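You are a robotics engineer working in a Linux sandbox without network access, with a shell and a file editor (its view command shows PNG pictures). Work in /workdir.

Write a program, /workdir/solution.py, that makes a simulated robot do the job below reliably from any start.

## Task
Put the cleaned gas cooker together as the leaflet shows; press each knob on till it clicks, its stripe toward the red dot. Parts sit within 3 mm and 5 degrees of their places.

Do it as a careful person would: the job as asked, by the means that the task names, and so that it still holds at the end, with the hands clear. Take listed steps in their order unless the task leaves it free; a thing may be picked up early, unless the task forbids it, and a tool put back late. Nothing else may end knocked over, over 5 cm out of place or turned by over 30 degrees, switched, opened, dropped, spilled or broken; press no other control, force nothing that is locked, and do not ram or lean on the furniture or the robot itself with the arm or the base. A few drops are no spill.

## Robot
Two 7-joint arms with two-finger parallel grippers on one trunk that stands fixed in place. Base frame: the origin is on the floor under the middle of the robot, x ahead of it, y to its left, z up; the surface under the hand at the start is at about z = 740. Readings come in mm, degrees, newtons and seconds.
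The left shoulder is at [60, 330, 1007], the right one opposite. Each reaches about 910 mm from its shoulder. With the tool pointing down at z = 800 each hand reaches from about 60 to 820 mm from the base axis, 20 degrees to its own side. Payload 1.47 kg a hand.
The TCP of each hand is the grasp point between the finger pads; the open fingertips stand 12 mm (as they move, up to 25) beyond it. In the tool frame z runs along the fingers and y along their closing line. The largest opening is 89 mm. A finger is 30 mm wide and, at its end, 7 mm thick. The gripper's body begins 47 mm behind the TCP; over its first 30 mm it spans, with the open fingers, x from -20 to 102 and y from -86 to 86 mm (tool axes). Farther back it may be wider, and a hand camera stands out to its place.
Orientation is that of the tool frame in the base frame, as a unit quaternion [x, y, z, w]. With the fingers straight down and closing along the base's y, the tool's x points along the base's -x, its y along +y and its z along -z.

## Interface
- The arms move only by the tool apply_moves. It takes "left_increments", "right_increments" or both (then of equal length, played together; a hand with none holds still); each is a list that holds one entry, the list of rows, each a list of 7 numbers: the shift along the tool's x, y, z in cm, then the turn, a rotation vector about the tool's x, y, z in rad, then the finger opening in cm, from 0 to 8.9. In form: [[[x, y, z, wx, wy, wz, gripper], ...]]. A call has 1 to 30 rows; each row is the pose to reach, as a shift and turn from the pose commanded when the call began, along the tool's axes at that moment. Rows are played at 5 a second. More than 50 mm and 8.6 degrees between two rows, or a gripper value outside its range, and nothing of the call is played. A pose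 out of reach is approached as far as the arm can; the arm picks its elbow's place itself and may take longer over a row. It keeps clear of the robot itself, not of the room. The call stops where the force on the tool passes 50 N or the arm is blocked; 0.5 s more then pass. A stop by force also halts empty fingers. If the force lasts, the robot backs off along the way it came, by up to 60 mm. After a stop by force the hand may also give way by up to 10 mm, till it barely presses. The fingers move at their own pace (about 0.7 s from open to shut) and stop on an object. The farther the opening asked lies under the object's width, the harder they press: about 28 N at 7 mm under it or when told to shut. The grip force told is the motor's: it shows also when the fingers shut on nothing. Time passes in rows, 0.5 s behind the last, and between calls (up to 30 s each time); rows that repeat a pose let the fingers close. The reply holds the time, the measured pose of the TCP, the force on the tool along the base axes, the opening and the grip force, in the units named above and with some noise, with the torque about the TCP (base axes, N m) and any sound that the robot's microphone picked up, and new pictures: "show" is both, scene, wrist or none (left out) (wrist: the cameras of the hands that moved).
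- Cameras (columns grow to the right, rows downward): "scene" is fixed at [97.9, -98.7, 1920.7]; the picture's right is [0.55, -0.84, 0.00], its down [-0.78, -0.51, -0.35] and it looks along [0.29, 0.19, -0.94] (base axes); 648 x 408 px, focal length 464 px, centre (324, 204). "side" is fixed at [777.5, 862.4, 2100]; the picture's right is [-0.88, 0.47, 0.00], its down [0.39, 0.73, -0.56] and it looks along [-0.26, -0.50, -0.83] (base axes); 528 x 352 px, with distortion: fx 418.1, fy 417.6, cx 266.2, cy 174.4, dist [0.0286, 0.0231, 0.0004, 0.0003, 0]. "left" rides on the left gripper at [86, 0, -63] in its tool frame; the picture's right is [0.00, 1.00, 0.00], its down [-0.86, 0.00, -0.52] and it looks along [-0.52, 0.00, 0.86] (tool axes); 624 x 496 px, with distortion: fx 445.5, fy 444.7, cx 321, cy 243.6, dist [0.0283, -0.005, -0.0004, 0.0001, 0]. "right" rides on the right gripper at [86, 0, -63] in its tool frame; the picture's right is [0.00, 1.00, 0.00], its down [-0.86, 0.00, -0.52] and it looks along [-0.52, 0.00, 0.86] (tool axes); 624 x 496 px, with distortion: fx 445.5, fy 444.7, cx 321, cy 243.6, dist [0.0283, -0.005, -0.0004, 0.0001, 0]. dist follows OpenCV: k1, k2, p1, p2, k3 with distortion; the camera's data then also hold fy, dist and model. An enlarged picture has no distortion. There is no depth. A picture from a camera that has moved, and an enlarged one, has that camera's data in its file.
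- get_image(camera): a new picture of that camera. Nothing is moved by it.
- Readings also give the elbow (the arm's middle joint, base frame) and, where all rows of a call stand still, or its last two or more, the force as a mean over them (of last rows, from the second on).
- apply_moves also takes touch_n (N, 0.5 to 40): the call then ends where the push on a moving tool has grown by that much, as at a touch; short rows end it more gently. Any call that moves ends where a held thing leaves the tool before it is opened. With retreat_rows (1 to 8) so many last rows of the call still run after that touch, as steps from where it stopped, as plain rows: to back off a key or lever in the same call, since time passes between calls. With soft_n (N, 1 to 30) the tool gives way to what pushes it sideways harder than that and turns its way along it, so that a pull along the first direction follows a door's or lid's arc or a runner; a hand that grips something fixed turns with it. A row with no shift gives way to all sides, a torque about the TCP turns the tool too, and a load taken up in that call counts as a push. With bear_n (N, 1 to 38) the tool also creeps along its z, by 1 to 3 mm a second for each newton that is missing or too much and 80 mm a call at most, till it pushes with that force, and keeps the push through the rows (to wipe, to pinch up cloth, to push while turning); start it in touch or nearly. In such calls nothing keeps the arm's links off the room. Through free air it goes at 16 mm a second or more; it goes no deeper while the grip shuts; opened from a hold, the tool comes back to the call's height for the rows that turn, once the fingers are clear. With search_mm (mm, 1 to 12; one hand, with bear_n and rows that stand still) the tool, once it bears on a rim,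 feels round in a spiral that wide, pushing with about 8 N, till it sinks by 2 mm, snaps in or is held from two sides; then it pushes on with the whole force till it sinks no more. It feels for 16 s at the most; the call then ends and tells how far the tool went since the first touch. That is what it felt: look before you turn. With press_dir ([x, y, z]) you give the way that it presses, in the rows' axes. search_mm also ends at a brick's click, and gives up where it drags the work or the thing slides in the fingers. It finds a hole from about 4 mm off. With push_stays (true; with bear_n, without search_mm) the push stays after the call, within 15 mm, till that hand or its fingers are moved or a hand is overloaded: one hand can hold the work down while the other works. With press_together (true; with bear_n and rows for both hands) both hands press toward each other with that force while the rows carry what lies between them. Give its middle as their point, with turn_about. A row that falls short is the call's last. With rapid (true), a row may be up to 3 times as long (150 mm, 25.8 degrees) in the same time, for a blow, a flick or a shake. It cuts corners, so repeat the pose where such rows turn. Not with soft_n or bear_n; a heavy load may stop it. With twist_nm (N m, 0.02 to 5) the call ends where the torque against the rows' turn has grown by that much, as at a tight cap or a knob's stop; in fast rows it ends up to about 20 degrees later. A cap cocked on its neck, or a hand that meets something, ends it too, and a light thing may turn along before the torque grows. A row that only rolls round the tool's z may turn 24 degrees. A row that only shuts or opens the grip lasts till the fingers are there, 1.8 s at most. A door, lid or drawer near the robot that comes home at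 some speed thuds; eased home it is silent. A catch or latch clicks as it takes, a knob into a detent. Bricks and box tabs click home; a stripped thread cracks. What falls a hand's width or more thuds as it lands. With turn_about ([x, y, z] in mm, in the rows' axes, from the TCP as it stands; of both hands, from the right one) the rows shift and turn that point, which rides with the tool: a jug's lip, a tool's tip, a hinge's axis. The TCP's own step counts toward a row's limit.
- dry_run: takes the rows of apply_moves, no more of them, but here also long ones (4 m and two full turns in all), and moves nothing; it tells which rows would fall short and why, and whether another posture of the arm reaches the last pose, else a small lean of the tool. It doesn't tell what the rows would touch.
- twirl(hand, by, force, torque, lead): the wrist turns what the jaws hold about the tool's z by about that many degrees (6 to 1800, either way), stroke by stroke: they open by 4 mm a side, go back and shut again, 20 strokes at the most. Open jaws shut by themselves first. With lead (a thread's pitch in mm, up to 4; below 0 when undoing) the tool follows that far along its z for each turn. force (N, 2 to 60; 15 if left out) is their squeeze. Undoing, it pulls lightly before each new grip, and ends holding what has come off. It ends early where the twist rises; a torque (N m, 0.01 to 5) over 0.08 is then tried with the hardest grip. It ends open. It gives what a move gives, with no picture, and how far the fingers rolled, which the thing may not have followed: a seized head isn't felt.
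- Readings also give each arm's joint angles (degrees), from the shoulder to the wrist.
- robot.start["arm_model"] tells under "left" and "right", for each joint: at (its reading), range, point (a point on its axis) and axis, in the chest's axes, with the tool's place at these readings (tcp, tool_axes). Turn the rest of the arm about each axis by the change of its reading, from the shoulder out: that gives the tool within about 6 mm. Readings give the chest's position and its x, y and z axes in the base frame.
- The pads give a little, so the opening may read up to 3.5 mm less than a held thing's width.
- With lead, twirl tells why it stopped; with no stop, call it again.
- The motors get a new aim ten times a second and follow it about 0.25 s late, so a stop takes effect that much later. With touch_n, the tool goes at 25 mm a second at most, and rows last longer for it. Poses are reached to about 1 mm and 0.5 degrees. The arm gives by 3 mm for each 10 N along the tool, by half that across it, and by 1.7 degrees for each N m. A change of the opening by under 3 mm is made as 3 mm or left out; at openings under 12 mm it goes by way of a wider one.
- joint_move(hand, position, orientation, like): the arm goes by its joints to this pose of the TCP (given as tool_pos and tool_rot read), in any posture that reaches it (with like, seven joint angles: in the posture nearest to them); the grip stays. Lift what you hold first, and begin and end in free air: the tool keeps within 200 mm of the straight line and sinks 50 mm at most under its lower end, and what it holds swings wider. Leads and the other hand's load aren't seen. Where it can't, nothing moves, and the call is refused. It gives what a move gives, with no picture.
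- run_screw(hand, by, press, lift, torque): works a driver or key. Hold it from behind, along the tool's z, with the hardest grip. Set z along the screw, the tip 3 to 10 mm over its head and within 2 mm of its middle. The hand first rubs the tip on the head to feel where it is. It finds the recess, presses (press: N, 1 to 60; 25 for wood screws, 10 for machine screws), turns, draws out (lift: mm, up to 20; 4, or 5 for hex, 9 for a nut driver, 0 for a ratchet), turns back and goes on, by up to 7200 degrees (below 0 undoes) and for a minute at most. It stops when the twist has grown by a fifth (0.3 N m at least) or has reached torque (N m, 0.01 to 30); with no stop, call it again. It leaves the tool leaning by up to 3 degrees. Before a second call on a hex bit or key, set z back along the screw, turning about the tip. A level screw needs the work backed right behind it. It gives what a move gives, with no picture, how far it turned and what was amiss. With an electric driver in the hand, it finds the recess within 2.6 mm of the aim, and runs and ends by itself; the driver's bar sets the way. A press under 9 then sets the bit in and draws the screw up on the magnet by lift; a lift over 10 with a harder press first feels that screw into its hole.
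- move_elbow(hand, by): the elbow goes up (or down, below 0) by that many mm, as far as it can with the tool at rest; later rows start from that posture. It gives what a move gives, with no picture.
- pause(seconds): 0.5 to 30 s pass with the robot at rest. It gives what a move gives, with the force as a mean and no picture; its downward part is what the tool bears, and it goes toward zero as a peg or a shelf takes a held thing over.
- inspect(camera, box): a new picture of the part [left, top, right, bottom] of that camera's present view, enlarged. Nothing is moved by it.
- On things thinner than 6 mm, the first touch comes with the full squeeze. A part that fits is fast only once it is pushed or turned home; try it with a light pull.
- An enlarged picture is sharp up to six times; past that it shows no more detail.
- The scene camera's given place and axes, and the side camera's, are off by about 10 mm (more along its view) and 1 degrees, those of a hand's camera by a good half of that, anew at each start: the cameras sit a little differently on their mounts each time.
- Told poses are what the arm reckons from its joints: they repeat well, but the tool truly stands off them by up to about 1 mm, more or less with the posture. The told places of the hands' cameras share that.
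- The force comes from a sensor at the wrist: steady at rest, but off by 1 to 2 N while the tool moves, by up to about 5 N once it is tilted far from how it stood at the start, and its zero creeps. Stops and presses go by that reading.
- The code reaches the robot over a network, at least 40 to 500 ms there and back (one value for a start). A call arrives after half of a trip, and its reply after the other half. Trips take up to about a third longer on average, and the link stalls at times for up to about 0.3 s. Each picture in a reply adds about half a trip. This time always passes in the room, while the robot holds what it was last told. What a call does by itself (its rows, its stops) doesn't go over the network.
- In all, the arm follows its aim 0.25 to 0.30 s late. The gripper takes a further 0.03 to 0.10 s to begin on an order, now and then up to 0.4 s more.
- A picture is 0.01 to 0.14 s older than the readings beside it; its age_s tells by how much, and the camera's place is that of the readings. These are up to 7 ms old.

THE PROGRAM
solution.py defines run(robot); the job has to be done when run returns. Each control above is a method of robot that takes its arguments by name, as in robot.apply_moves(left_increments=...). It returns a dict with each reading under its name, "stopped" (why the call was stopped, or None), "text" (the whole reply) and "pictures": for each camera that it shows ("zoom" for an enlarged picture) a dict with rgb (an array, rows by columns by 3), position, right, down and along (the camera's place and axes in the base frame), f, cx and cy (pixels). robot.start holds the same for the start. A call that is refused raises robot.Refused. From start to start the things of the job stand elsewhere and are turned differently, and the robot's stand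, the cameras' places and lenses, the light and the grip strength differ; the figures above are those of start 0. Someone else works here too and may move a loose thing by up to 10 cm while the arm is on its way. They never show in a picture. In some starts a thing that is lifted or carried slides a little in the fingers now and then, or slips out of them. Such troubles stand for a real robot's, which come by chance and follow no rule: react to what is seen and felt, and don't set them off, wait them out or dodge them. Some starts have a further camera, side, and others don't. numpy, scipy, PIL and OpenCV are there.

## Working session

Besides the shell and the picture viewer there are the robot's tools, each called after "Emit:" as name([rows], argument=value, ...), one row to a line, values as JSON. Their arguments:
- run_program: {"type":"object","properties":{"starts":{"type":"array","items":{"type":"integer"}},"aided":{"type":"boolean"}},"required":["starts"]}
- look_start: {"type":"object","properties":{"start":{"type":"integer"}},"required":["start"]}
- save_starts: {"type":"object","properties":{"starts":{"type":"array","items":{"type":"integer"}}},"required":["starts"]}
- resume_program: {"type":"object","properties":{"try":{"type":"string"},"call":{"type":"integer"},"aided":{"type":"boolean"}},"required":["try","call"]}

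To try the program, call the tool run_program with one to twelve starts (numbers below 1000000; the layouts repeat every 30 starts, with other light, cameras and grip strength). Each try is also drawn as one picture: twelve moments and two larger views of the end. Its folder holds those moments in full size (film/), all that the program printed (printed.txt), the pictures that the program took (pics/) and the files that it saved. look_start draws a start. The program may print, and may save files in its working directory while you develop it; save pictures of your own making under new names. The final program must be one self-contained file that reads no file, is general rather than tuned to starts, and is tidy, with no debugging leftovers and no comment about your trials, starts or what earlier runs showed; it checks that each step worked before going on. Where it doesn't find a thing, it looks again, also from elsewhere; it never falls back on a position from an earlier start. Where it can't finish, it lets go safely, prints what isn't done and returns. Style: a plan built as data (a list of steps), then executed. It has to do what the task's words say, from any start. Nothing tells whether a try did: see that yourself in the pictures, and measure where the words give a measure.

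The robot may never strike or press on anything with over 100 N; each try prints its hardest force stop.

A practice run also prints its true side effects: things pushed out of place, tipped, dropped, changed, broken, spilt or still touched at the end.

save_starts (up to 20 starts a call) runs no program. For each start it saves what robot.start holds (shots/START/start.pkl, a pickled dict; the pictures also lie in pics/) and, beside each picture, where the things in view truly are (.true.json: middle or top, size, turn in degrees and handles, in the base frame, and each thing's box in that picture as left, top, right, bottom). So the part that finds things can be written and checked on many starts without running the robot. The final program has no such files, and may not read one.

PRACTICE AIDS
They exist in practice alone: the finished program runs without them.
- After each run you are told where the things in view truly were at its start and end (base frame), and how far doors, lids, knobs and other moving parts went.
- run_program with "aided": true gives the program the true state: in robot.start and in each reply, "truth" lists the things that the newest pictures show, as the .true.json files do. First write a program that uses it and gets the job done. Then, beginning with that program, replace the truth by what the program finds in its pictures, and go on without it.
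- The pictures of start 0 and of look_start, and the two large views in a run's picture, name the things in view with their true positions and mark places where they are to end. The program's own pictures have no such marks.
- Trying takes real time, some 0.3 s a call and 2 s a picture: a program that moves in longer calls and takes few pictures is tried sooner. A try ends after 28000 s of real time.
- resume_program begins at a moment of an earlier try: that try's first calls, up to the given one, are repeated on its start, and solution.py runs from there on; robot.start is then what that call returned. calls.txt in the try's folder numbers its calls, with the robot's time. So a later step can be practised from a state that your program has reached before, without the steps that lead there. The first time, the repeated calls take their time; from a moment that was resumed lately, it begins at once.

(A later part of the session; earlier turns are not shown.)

View /workdir/v/a.png

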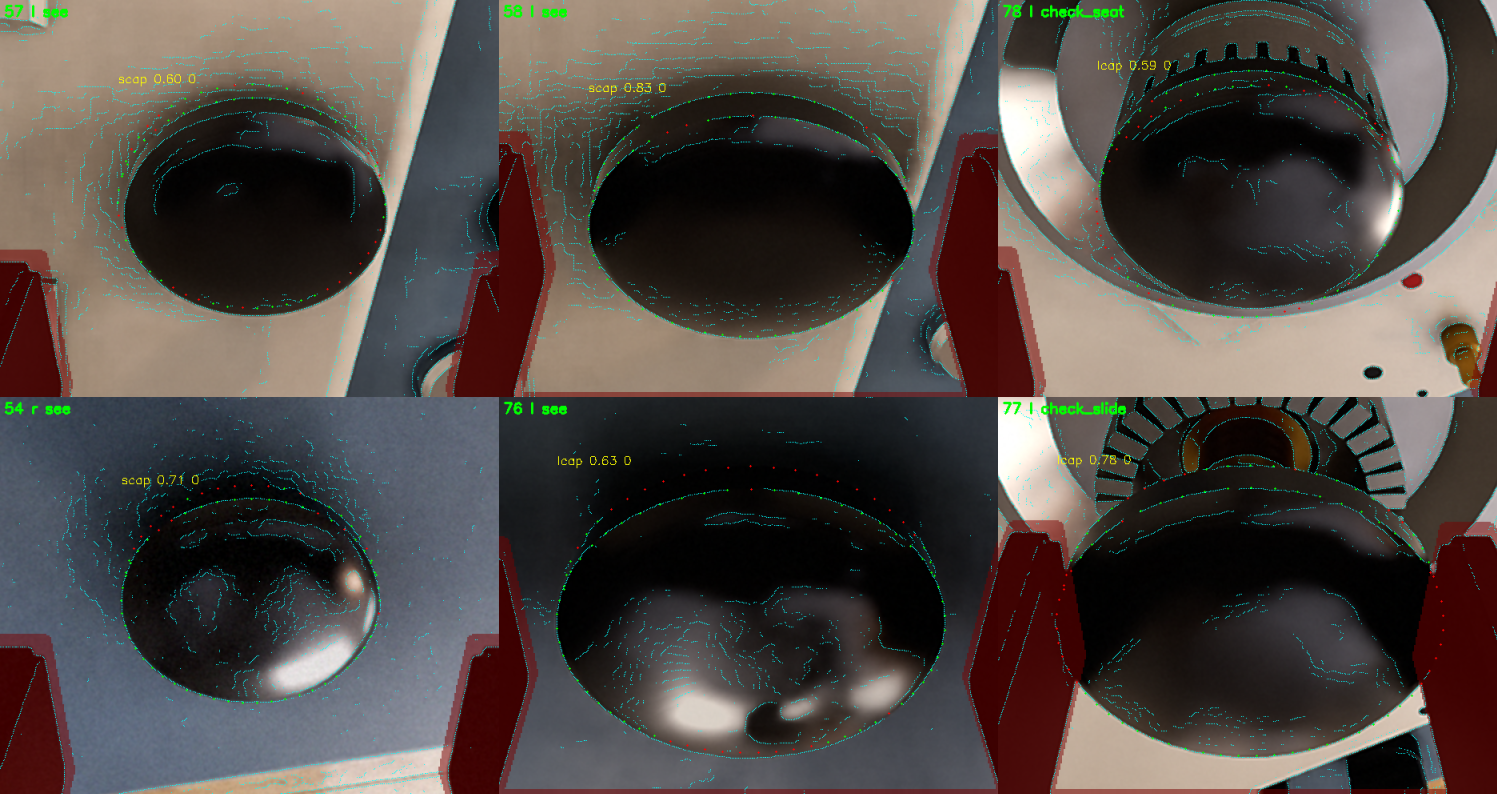

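```bash
cd /workdir && wc -l src/*.py dev/*.py && cat build.sh && cat src/a_geometry.py src/b_shapes.py
```

```text
    91 src/a_geometry.py
   202 src/b_shapes.py
   287 src/c_vision.py
   161 src/d_hand.py
   318 src/e_bench.py
    78 src/f_grips.py
   344 src/g_job.py
    25 dev/cal0.py
    30 dev/cal1.py
    27 dev/common.py
    25 dev/e1.py
    36 dev/e2.py
    28 dev/e3.py
    66 dev/e4.py
    21 dev/e5.py
    10 dev/e6.py
    18 dev/e7.py
    30 dev/inject.py
    62 dev/lib0.py
     8 dev/look1.py
    37 dev/meas.py
    51 dev/mock.py
     5 dev/q.py
    55 dev/rec.py
    23 dev/short.py
    13 dev/show.py
    33 dev/stat.py
    49 dev/t1.py
    23 dev/t2.py
    16 dev/t3.py
    26 dev/t4.py
    15 dev/t5.py
    37 dev/vis0.py
  2250 total
#!/bin/bash
# build.sh [extra files]: concatenates the pieces
cd /workdir && cat src/*.py "$@" > solution.py && python3 -c "import solution"
"""Puts the two-ring gas cooker together in the order that its leaflet shows.

Each hand calibrates its camera on the dots of the cooker. Parts are found by matching
models of their edges to the hand cameras' pictures, and PLAN, at the end of this file,
is then carried out step by step. Units are mm, degrees and newtons; a pose is a 4x4 matrix.
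"""
import contextlib
import functools
import itertools
from collections import namedtuple
from dataclasses import dataclass

import cv2
import numpy as np
from scipy import ndimage, optimize
from scipy.spatial.transform import Rotation


# ---------------------------------------------------------------------------- poses

def shift(x=0.0, y=0.0, z=0.0):
    pose = np.eye(4)
    pose[:3, 3] = x, y, z
    return pose


def turn(axis, degrees):
    pose = np.eye(4)
    pose[:3, :3] = Rotation.from_euler(axis, degrees, degrees=True).as_matrix()
    return pose


def motion(vector):
    """The pose for a shift and a rotation vector (in degrees), given as six numbers."""
    pose = shift(*vector[:3])
    pose[:3, :3] = Rotation.from_rotvec(np.radians(vector[3:6])).as_matrix()
    return pose


def between(start, end):
    """The six numbers of the motion from one pose to another, in the axes of the first."""
    step = inverse(start) @ end
    return np.r_[step[:3, 3], np.degrees(Rotation.from_matrix(step[:3, :3]).as_rotvec())]


def apart(first, second):
    """The distance and the angle between two poses."""
    step = between(first, second)
    return norm(step[:3]), norm(step[3:])


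def transform(pose, points):
    return np.asarray(points, float) @ pose[:3, :3].T + pose[:3, 3]


def heading(pose):
    """How far a pose that stands about upright is turned round the vertical."""
    return np.degrees(np.arctan2(pose[1, 0] - pose[0, 1], pose[0, 0] + pose[1, 1]))


def wrap(degrees):
    return (degrees + 180) % 360 - 180


def grid(*axes):
    """All combinations of the values along each axis, one to a row."""
    return np.stack(np.meshgrid(*axes, indexing="ij"), -1).reshape(-1, len(axes)).astype(float)


def span(half, step):
    """Values from -half to half, with zero among them."""
    count = int(round(half / step))
    return np.arange(-count, count + 1) * step


def level_poses(spots, turns):
    """Upright poses at all these spots, each turned by each of these angles."""
    poses = np.tile([turn("z", angle) for angle in turns], (len(spots), 1, 1, 1))
    poses[..., :3, 3] = np.asarray(spots)[:, None]
    return poses.reshape(-1, 4, 4)


def lean(pose):
    """How far a pose is from upright."""
    return np.degrees(np.arccos(np.clip(pose[2, 2], -1, 1)))


inverse, norm = np.linalg.inv, np.linalg.norm
DOWN = turn("x", 180)


# --------------------------------------------------------------------------- shapes

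def circle(radius, z):
    """An edge as rows of a point and the piece of edge that this point stands for."""
    count = max(16, int(2 * radius))
    angles = np.arange(count) * 2 * np.pi / count
    x, y, flat = radius * np.cos(angles), radius * np.sin(angles), np.zeros(count)
    return np.c_[x, y, flat + z, np.c_[-y, x, flat] * 2 * np.pi / count]


def line(start, end, spacing=6.0):
    along = np.subtract(end, start)
    count = int(np.ceil(norm(along) / spacing))
    points = start + np.outer((np.arange(count) + 0.5) / count, along)
    return np.c_[points, np.tile(along / count, (count, 1))]


def length(edges):
    return norm(edges[:, 3:], axis=1).sum()


def rectangle(low, high, z, spacing):
    corners = [(*low, z), (high[0], low[1], z), (*high, z), (low[0], high[1], z)]
    return np.vstack([line(corners[i - 1], corners[i], spacing) for i in range(4)])


def box_edges(low, high):
    corners = grid(*zip(low, high))
    return np.vstack([line(a, b) for a, b in itertools.combinations(corners, 2)
                      if np.count_nonzero(a - b) == 1 and norm(a - b) > 9])


def box_distance(low, high, points):
    beyond = np.maximum(np.subtract(low, points), np.subtract(points, high))
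    return norm(np.maximum(beyond, 0), axis=-1) + np.minimum(beyond.max(-1), 0)


def surface_points(boxes, spacing):
    """Points on the faces of these boxes."""
    faces = [np.zeros((0, 3))]
    for low, high in boxes:
        points = grid(*(np.linspace(a, b, int((b - a) / spacing) + 2) for a, b in zip(low, high)))
        faces.append(points[box_distance(low, high, points) > -0.1])
    return np.vstack(faces)


def turned_points(profile):
    """Points on the surface that this profile sweeps round the z axis."""
    return [circle(*at)[:, :3] for start, end in zip(profile, [*profile[1:], *profile[:1]])
            for at in np.linspace(start, end, int(norm(np.subtract(end, start)) / 3) + 1, endpoint=False)]


class Shape:
    """A solid, made of a turned profile and of boxes, and the edges that it shows.

    The origin is the middle of the underside. Creases show wherever they are in sight, contours
    only against the background, and cylinders (radius, low, high) show their two sides. Turned by
    its period, the shape is the same again; the period of a round shape is 0. Of its shades,
    the first points look darker than the second.
    """

    def __init__(self, name, profile=(), boxes=(), creases=(), contours=(), cylinders=(),
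                 period=0, shades=()):
        self.name, self.boxes, self.cylinders, self.period = name, boxes, cylinders, period
        self.shades = [points[::1 + len(points) // 20, :3] for points in shades]
        edges = np.vstack([*creases, *contours])
        shuffle = np.random.default_rng(0).permutation
        order = shuffle(len(edges))
        self.edges, self.is_contour = edges[order], order >= sum(map(len, creases))
        self.skin = shuffle(np.vstack([surface_points(boxes, 3), *turned_points(profile)]))
        self.radius, self.height = norm(self.skin[:, :2], axis=1).max(), self.skin[:, 2].max()
        self.section = None
        if profile:
            outline = np.float32([(r or -50, z) for r, z in profile])
            self.section = np.array([[-cv2.pointPolygonTest(outline, (r / 2, z / 2 - 5), True)
                                      for z in range(100)] for r in range(140)])
        self.plan_edges = self.edges_seen_from(np.array([0, 0, 1000.0]))[:64]

    def distance(self, points):
        """How far these points are outside the solid; below zero inside it."""
        distances = [box_distance(low, high, points) for low, high in self.boxes]
        if self.section is not None:
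            cell = np.stack([2 * norm(points[..., :2], axis=-1), 2 * points[..., 2] + 10], -1)
            inner = np.clip(cell, 0, np.subtract(self.section.shape, 1))
            near = ndimage.map_coordinates(self.section, np.moveaxis(inner, -1, 0), order=1)
            distances.append(near + norm(cell - inner, axis=-1) / 2)
        return np.min(distances, axis=0)

    def sides(self, eye):
        """The straight outlines of the cylinders, for an eye that isn't nearly over them."""
        out = norm(eye[:2])
        for (radius, low, high), side in itertools.product(self.cylinders, (1, -1)):
            if out > max(radius, 0.5 * abs(eye[2])):
                angle = np.arctan2(eye[1], eye[0]) + side * np.arccos(radius / out)
                x, y = radius * np.cos(angle), radius * np.sin(angle)
                yield line((x, y, low), (x, y, high), 3)

    def edges_seen_from(self, eye, most=None):
        """The edges that show to an eye at this place in the shape's axes, or a sample of them."""
        edges, is_contour = self.edges[:most], self.is_contour[:most]
        edges = np.vstack([edges * np.repeat([1, len(self.edges) / len(edges)], 3), *self.sides(eye)])
        is_contour = np.r_[is_contour, np.ones(len(edges) - len(is_contour), bool)]
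        rays = eye - edges[:, :3]
        rays /= norm(rays, axis=1, keepdims=True)
        steps = np.geomspace(1, 1.5 * max(self.height, self.radius) + 10, 18)
        samples = edges[:, None, :3] + rays[:, None] * np.r_[steps, -steps][:, None]
        before, behind = np.split(self.distance(samples) < -0.3, 2, axis=1)
        return edges[~(before.any(axis=1) | behind.any(axis=1) & is_contour)]

    def attitudes(self, step):
        """The ways in which the shape may lie round its middle, about this far apart at its rim."""
        angle = np.degrees(step / np.hypot(self.radius, self.height / 2))
        spins = np.arange(0, min(self.period, 180), angle) if self.period >= 90 else [0]
        steepest = 180 if self.radius < 40 else 54
        for tilt in np.linspace(0, steepest, round(steepest / angle) + 1):
            count = max(1, round(360 / angle * np.sin(np.radians(tilt))))
            for bearing, spin in itertools.product(np.arange(count) * 360 / count, spins):
                yield turn("zyz", (spin - bearing, tilt, bearing)) @ shift(z=-self.height / 2)


def bowl(name, rim, hole):
    creases = [(rim, 15), (rim - 4, 15), (rim - 14, 3), (hole, 3)]
    profile = [*creases, (hole, 0), (rim - 10, 0)]
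    return Shape(name, profile, creases=[circle(*at) for at in creases])


def crown(name, radius, teeth):
    profile = [(radius, 26), (radius - 7, 26), (radius - 7, 10), (14.3, 10), (14.3, 7),
               (radius - 4.5, 7), (radius - 4.5, 0), (radius, 0)]
    tooth = rectangle((radius - 7, -1.8), (radius, 1.8), 26, spacing=3.6)
    turns = [turn("z", angle) for angle in np.arange(teeth) * 360 / teeth]
    tops = [transform(each, tooth.reshape(-1, 2, 3)).reshape(-1, 6) for each in turns]
    return Shape(name, profile, creases=[*tops, circle(14.3, 10)], contours=[circle(radius, 0)],
                 cylinders=[(radius, 0, 26)], period=360 / teeth)


def cap(name, radius):
    profile = [(0, 15.5), (radius / 2, 14.6), (radius, 12), (radius, 7),
               (radius - 8, 7), (radius - 8, 0), (0, 0)]
    return Shape(name, profile, creases=[circle(radius, 12)], contours=[circle(radius, 7)],
                 shades=[circle(0.8 * radius, 13), circle(1.35 * radius, 6)])


def tube():
    profile = [(8, 32), (10, 32), (10, 19), (13.5, 19), (13.5, 16), (8.5, 16), (8.5, 0),
               (6.5, 0), (6.5, 19), (8, 19)]
    creases = [(8, 32), (10, 32), (13.5, 19), (13.5, 16), (8.5, 0.5), (6.5, 0)]
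    return Shape("mixing tube", profile, creases=[circle(*at) for at in creases],
                 cylinders=[(10, 19, 32), (8.5, 0, 16)])


def ring():
    profile = [(24, 0), (24, 5.5), (21.5, 8), (6.3, 8), (6.3, 0)]
    return Shape("knob ring", profile, creases=[circle(*at) for at in profile])


def knob():
    """The stripe lies along x."""
    ridge = (-17, -5.4, 10), (17, 5.4, 26.5)
    black = np.vstack([circle(12, 11), line((-15, 0, 27), (0, 0, 27), 2)])
    light = np.vstack([circle(27, 6), line((4, 0, 27), (14.5, 0, 27), 0.2)])
    return Shape("knob", [(0, 11), (17.8, 11), (17.8, 0), (5, 0), (5, 10), (0, 10)], [ridge],
                 creases=[rectangle((3, -1.7), (15.5, 1.7), 27, spacing=1.7)],
                 contours=[circle(17.8, 11), circle(17.8, 0), box_edges(*ridge)],
                 cylinders=[(17.8, 0, 11)], period=360, shades=[black, light])


def pan_support():
    side = [((69, -76, 0), (76, 76, 7)), ((68, -4, 7), (76, 4, 47)), ((34, -4, 47), (76, 4, 60))]
    boxes = [np.sort(transform(turn("z", angle), box).round(3), axis=0)
             for angle in range(0, 360, 90) for box in side]
    return Shape("pan support", boxes=boxes, contours=[box_edges(*box) for box in boxes], period=90)


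def burner_boss(name, radius):
    creases = [(radius, 16.5), (radius - 1.5, 18), (10.7, 18), (9.2, 16.5)]
    return Shape(name, [*creases, (9.2, 0), (radius, 0)],
                 creases=[circle(*at) for at in creases], contours=[circle(radius, 0)])


SMALL_BOWL, LARGE_BOWL = bowl("small drip bowl", 52, 21.5), bowl("large drip bowl", 61, 25)
SMALL_CROWN = crown("small burner crown", 25.5, teeth=28)
LARGE_CROWN = crown("large burner crown", 29.5, teeth=32)
SMALL_CAP, LARGE_CAP = cap("small burner cap", 25.5), cap("large burner cap", 29.5)
TUBE, RING, KNOB, PAN_SUPPORT = tube(), ring(), knob(), pan_support()
BOSSES = {"small": burner_boss("small boss", 20.5), "large": burner_boss("large boss", 24)}
KINDS = (PAN_SUPPORT, LARGE_BOWL, SMALL_BOWL, LARGE_CROWN, SMALL_CROWN, TUBE, RING, KNOB,
         LARGE_CAP, SMALL_CAP)

# The cooker's origin is the middle of its top; x points from the knobs to the burners.
COOKER_HEIGHT, BURNER_X, SPINDLE_X, BURNER_Y = 62, 18, -94, 100
PLATE_TOP = 4
FREE_SPOT = -92, 0
COOKER_BODY = (-125, -200, -COOKER_HEIGHT), (125, 200, 0)
COOKER = Shape("cooker", contours=[box_edges(*COOKER_BODY)], boxes=[COOKER_BODY] + [
    ((x - half, y - half, 0), (x + half, y + half, top)) for y in (BURNER_Y, -BURNER_Y)
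    for x, half, top in ((BURNER_X, 68.5, PLATE_TOP), (SPINDLE_X, 4, 19))])
DOTS = np.array([(x, y + side, 0) for side in (BURNER_Y, -BURNER_Y)
                 for x, y in ((-64.5, 0), (-94, 31), (-113, 22.9))])
DOT_IS_RED = np.array([True, False, False] * 2)
```

```bash
cd /workdir && cat src/c_vision.py
```

```text
# --------------------------------------------------------------------------- seeing

CAMERA_MOUNT = shift(86, 0, -63) @ turn("y", -31.15) @ turn("z", 90)
PADS = shift(z=16)

Match = namedtuple("Match", "shape pose share evidence seen")


def overlap(first, second):
    """Whether two things, each with a shape and a pose, would take up the same room."""
    gap = norm(first.pose[:2, 3] - second.pose[:2, 3])
    return gap < 0.7 * (first.shape.radius + second.shape.radius)


def without_overlaps(matches):
    """Of matches that claim the same room, keeps the one with the most evidence."""
    kept = []
    for match in sorted(matches, key=lambda match: -match.evidence):
        if not any(overlap(match, other) for other in kept):
            kept.append(match)
    return kept


def fingertip(opening):
    """How far beyond the TCP the fingers end; they swing forward as they close."""
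    return np.interp(opening, [0, 15, 30, 45, 60, 75, 89], [24.1, 25.1, 24.8, 23.5, 21, 17.1, 12.3])


def finger_boxes(opening):
    """Pad, back and knuckle of both fingers, as boxes in the tool's axes."""
    inner, end = opening / 2, fingertip(opening)
    one = [((-15, inner, end - 39), (15, inner + 7, end)),
           ((-8, inner + 7, end - 45), (8, inner + 14, end - 7)),
           ((-14, inner, end - 58), (14, inner + 19, end - 39))]
    return [np.sort(np.multiply(box, (1, side, 1)), axis=0) for side in (1, -1) for box in one]


def refine(views, shape, pose, leeway, frame=None, tolerance=1.6):
    """Pulls a shape onto the edges in these views and tells how well it then agrees with them.

    leeway is how far it is likely to be shifted along and turned round the frame's axes.
    """
    frame = shift(*pose[:3, 3]) if frame is None else frame
    sights = [(view, view.edges_in_sight(shape, pose)) for view in views]
    change, moved = np.zeros(6), pose
    for width in np.geomspace(tolerance, 0.35, 7):
        pulls = np.vstack([view.pull(edges, moved, frame, width) for view, edges in sights])
        rates, misses, weights = pulls[:, :6] * leeway, pulls[:, 6], pulls[:, 7]
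        weighted = rates.T * weights
        change += np.linalg.solve(weighted @ rates + np.eye(6), weighted @ misses - change)
        moved = frame @ motion(change * leeway) @ inverse(frame) @ pose
    lengths = np.concatenate([norm(edges[:, 3:], axis=1) for _, edges in sights])
    agreed, seen = np.hstack([view.compare(edges, moved, 0.6)[:2] for view, edges in sights]) @ lengths
    return Match(shape, moved, agreed / max(seen, 1), agreed - 0.25 * seen, seen / max(lengths.sum(), 1))


def middle(thing):
    return transform(thing.pose, (0, 0, thing.shape.height / 2))


def matches_any_way_up(views, shape, places, step):
    """Matches of a shape whose middle is at one of the places that go with its attitude."""
    guesses = []
    for attitude in shape.attitudes(max(1.6 * step, 6)):
        poses = level_poses(places(attitude), [0]) @ attitude
        scores = np.zeros(len(poses))
        for view in views:
            edges = view.edges_in_sight(shape, poses.mean(0), most=64)
            scores += view.agreed(edges, poses, 0.7 * step) - 0.25 * length(edges)
            best = np.argsort(-scores)[:150]
            poses, scores = poses[best], scores[best]
        guesses += zip(scores[:5], poses[:5])
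    matches, tried = [], []
    for _, pose in sorted(guesses, key=lambda guess: -guess[0]):
        frame = pose @ shift(z=shape.height / 2)
        if len(tried) < 60 and sum(norm(frame[:3, 3] - other) < 2 * step for other in tried) < 12:
            tried.append(frame[:3, 3])
            for spin in (0, 180) if shape is KNOB else (0,):
                leeway = [3, 3, 3, 6, 6, 6 * bool(shape.period)]
                rough = refine(views, shape, pose @ turn("z", spin), leeway, frame, step)
                matches.append(refine(views, shape, rough.pose, leeway, frame))
    return matches


class View:
    """A picture from a hand's camera, with the edges that are in it."""

    def __init__(self, picture, correction, bias, opening):
        axes = np.array([picture["right"], picture["down"], picture["along"]]).T
        self.told = shift(*picture["position"] + bias)
        self.told[:3, :3] = Rotation.from_matrix(axes).as_matrix()
        self.tool = self.told @ inverse(CAMERA_MOUNT)
        self.camera = self.told @ correction
        self.focal = np.array([picture["f"], picture.get("fy", picture["f"])])
        self.centre = np.array([picture["cx"], picture["cy"]]) - 0.5
        self.rgb = self._undistorted(picture)
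        self.size = np.array(self.rgb.shape[1::-1])
        self.open = np.zeros(self.rgb.shape[:2], np.uint8)
        self.open[3:-3, 3:-3] = 1
        for box in finger_boxes(opening):
            self.cover(self.tool, box)
        self._find_edges()

    def _undistorted(self, picture):
        matrix = np.eye(3)
        matrix[[0, 1], [0, 1]], matrix[:2, 2] = self.focal, self.centre
        rgb = np.asarray(picture["rgb"], np.uint8)
        maps = cv2.initUndistortRectifyMap(matrix, np.float64(picture.get("dist", [0] * 5)), None,
                                           matrix, rgb.shape[1::-1], cv2.CV_32FC1)
        return cv2.remap(rgb, *maps, cv2.INTER_CUBIC, borderMode=cv2.BORDER_REPLICATE)

    def _find_edges(self):
        """Notes for each pixel the nearest edge point, to a fraction of a pixel, and its normal."""
        smooth = cv2.GaussianBlur(self.rgb.astype(np.float32), (0, 0), 0.9)
        dx, dy = (cv2.Sobel(smooth, cv2.CV_32F, *order, scale=1 / 8) for order in ((1, 0), (0, 1)))
        xx, yy, xy = (dx * dx).mean(2), (dy * dy).mean(2), (dx * dy).mean(2)
        strength = np.sqrt(xx + yy)
        self.brightness = smooth.mean(2)
        angle = np.arctan2(2 * xy, xx - yy) / 2
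        normals = np.dstack([np.cos(angle), np.sin(angle)])
        pixels = np.dstack(np.indices(strength.shape)[::-1]).astype(np.float32)
        ahead, behind = (cv2.remap(strength, pixels + way * normals, None, cv2.INTER_LINEAR)
                         for way in (1, -1))
        bend = 2 * strength - ahead - behind
        floor = max(1.5, 3 * np.percentile(strength, 35))
        edge = (strength >= np.maximum(ahead, behind)) & (strength > floor) & (bend > 0.1 * strength)
        points = pixels + normals * ((ahead - behind) / (2 * np.maximum(bend, 1e-3)))[..., None]
        nearest = tuple(ndimage.distance_transform_edt(~edge, return_distances=False,
                                                       return_indices=True))
        self.nearest_edge = np.dstack([points, normals])[nearest]

    def cover(self, pose, box):
        """Marks what this box hides."""
        corners = transform(inverse(self.camera) @ pose, grid(*zip(*box)))
        if corners[:, 2].min() > 10:
            hull = cv2.convexHull(np.int32(self.pixels(corners).round()))
            cv2.fillConvexPoly(self.open, hull, 0)
            cv2.polylines(self.open, [hull], True, 0, 5)

    def pixels(self, local):
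        """Where points that are given in the camera's axes lie in the picture."""
        return local[..., :2] / np.maximum(local[..., 2:], 1) * self.focal + self.centre

    def project(self, points):
        return self.pixels(transform(inverse(self.camera), points))

    def cells(self, pixels):
        """The rows and columns of these pixels, held within the picture."""
        cells = np.clip(pixels + 0.5, 0, self.size - 1).astype(np.int32)
        return cells[..., 1], cells[..., 0]

    def shows(self, points):
        return self.open[self.cells(self.project(points))] > 0

    def on_level(self, pixels, z):
        """The points at height z that show at these pixels."""
        rays = np.c_[(pixels - self.centre) / self.focal, np.ones(len(pixels))]
        rays = rays @ self.camera[:3, :3].T
        eye = self.camera[:3, 3]
        return eye + rays * (z - eye[2]) / np.minimum(rays[:, 2:], -0.05)

    def compare(self, edges, poses, tolerance):
        """Compares a model's edge points, at each of these poses, with the picture.

        Gives their agreement (-1 to 1), whether they show, their misses in pixels,
        and their normals and places in the camera's axes.
        """
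        local = np.float32(inverse(self.camera) @ poses)
        rotations = local[..., :3, :3].swapaxes(-1, -2)
        points = np.float32(edges[:, :3]) @ rotations + local[..., None, :3, 3]
        ways = np.float32(edges[:, 3:]) @ rotations
        ways = ways[..., :2] * points[..., 2:] - points[..., :2] * ways[..., 2:]
        normals = ways[..., ::-1] * np.float32([-1, 1]) / (norm(ways, axis=-1, keepdims=True) + 1e-6)
        pixels = self.pixels(points)
        cells = self.cells(pixels)
        found, shown = self.nearest_edge[cells], self.open[cells] > 0
        offsets = found[..., :2] - pixels
        width = np.maximum(tolerance * self.focal[0] / np.maximum(points[..., 2], 1), 1.0)
        aligned = 2 * (found[..., 2:] * normals).sum(-1) ** 4 - 1
        agreement = np.maximum(aligned, -0.4) * np.exp(-(offsets ** 2).sum(-1) / (2 * width ** 2))
        return agreement * shown, shown, (offsets * normals).sum(-1), normals, points

    def contrast(self, shape, poses):
        """How much darker the shape's dark points are than its light ones, from -1 to 1."""
        if not shape.shades:
            return np.zeros(poses.shape[:-2])
        local = inverse(self.camera) @ poses
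        places = (points @ local[..., :3, :3].swapaxes(-1, -2) + local[..., None, :3, 3]
                  for points in shape.shades)
        dark, light = (self.brightness[self.cells(self.pixels(each))].mean(-1) for each in places)
        return (light - dark) / (light + dark + 1)

    def agreed(self, edges, poses, tolerance):
        """The length of these edges that agrees with the picture, at each pose."""
        batches = np.array_split(poses, 1 + len(poses) * len(edges) // 50000)
        agreement = np.concatenate([self.compare(edges, batch, tolerance)[0] for batch in batches])
        return agreement @ norm(edges[:, 3:], axis=1)

    def scores(self, shape, edges, poses, tolerance):
        """How well these edges of the shape, and its shades, agree with the picture at each pose."""
        return (self.agreed(edges, poses, tolerance) / max(length(edges), 1)
                + 0.7 * self.contrast(shape, poses))

    def edges_in_sight(self, shape, pose, most=None):
        return shape.edges_seen_from(transform(inverse(pose), self.camera[:3, 3]), most)

    def pull(self, edges, pose, frame, tolerance):
        """How the misses of edges change with a motion in this frame, the misses and their weights."""
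        agreement, _, misses, normals, points = self.compare(edges, pose, tolerance)
        local, depth = inverse(self.camera) @ frame, np.maximum(points[:, 2:], 1)
        slopes = np.c_[normals, -(normals * points[:, :2] / depth).sum(1)] * self.focal[0] / depth
        turning = np.cross(points - local[:3, 3], slopes) * np.pi / 180
        return np.c_[slopes @ local[:3, :3], turning @ local[:3, :3], misses, agreement.clip(0)]

    def locate(self, shape, pose, within, any_turn=False):
        """The best match of a shape that is slid and turned on its level, up to so far from a pose."""
        step = max(1.5, within / 8)
        half_turn = shape.period / 2 if any_turn else min(shape.period / 2, 8)
        spots = pose[:3, 3] + grid(span(within, step), span(within, step), [0])
        poses = level_poses(spots, span(half_turn, np.degrees(step / shape.radius)))
        poses = poses @ shift(*-pose[:3, 3]) @ pose
        best = poses[self.scores(shape, self.edges_in_sight(shape, pose), poses, 0.7 * step).argmax()]
        return refine([self], shape, best, [3, 3, 0, 0, 0, 10 * bool(shape.period)], tolerance=step)

    def locate_held(self, shape, in_hand):
        """The best match of a shape that may have slid and swung between the finger pads."""
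        pads, pose = self.tool @ PADS, self.tool @ in_hand
        slides = grid(span(9, 1.5), [0], span(12, 1.5), [0], span(18, 3), [0])
        poses = pads @ np.array([motion(slide) for slide in slides]) @ inverse(pads) @ pose
        likeliest = np.argsort(-self.agreed(self.edges_in_sight(shape, pose), poses, 1.0))[:6]
        unmoved, *slid = (refine([self], shape, each, [2, 0.5, 2, 1, 4, 1], pads)
                          for each in [pose, *poses[likeliest]])
        best = max(slid, key=lambda match: match.evidence)
        return best if best.share > unmoved.share + 0.1 else unmoved

    def search(self, shape, spots, count):
        """The few best matches of an upright shape at these spots, which form a grid."""
        spots = spots[self.shows(spots + (0, 0, shape.height / 2))]
        turns = np.arange(0, 90, 6) if shape is PAN_SUPPORT else [0]
        if not len(spots):
            return []
        poses = level_poses(spots, turns)
        scores = self.scores(shape, shape.plan_edges, poses, 3.0)
        matches = []
        while len(matches) < count and scores.max() > 0.12:
            best = poses[scores.argmax()]
            scores[norm(poses[:, :2, 3] - best[:2, 3], axis=1) < 0.7 * shape.radius] = 0
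            matches.append(self.locate(shape, best, 4.5, any_turn=shape is KNOB))
        return matches

    def find_parts(self, level):
        """All parts that stand on this level."""
        corners = self.on_level(grid([0, self.size[0]], [0, self.size[1]]), level)
        low, high = np.clip([corners.min(0), corners.max(0)], *(self.camera[:3, 3] + [[-450], [450]]))
        matches = []
        for shape in KINDS:
            step = 7 if shape is PAN_SUPPORT else 4
            spots = grid(np.arange(low[0], high[0], step), np.arange(low[1], high[1], step), [level])
            for other in matches:
                if other.share > 0.55:
                    spots = spots[norm(spots - other.pose[:3, 3], axis=1) > 0.8 * other.shape.radius]
            matches += [match for match in self.search(shape, spots, 6) if match.share > 0.42
                        and match.seen > (0.6 if shape is PAN_SUPPORT else 0.85)
                        and self.contrast(shape, match.pose) >= 0]
        return without_overlaps(matches)

    def dots(self):
        """Small round dark spots on a light ground: their pixels, and which of them are red."""
        green = self.rgb[..., 1].astype(np.float32)
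        ground = cv2.morphologyEx(cv2.blur(green, (3, 3)), cv2.MORPH_CLOSE, np.ones((35, 35)))
        darkness = 1 - green / np.maximum(ground, 1)
        count, labels, stats, _ = cv2.connectedComponentsWithStats(np.uint8(darkness > 0.35))
        spots = []
        for label in range(1, count):
            left, top, width, height, area = stats[label]
            window = np.s_[max(top - 3, 0):top + height + 3, max(left - 3, 0):left + width + 3]
            inside = labels[window] == label
            alone = np.count_nonzero(labels[window]) == area and self.open[window].all()
            if alone and 4 <= area <= 1200 and area > 0.55 * width * height:
                row, column = ndimage.center_of_mass(np.clip(darkness[window] - 0.15, 0, 0.45))
                colour = self.rgb[window][inside].mean(0)
                spots.append((column + window[1].start, row + window[0].start,
                              colour[0] > 1.6 * colour[1]))
        spots = np.reshape(spots, (-1, 3))
        return spots[:, :2], spots[:, 2] > 0
```

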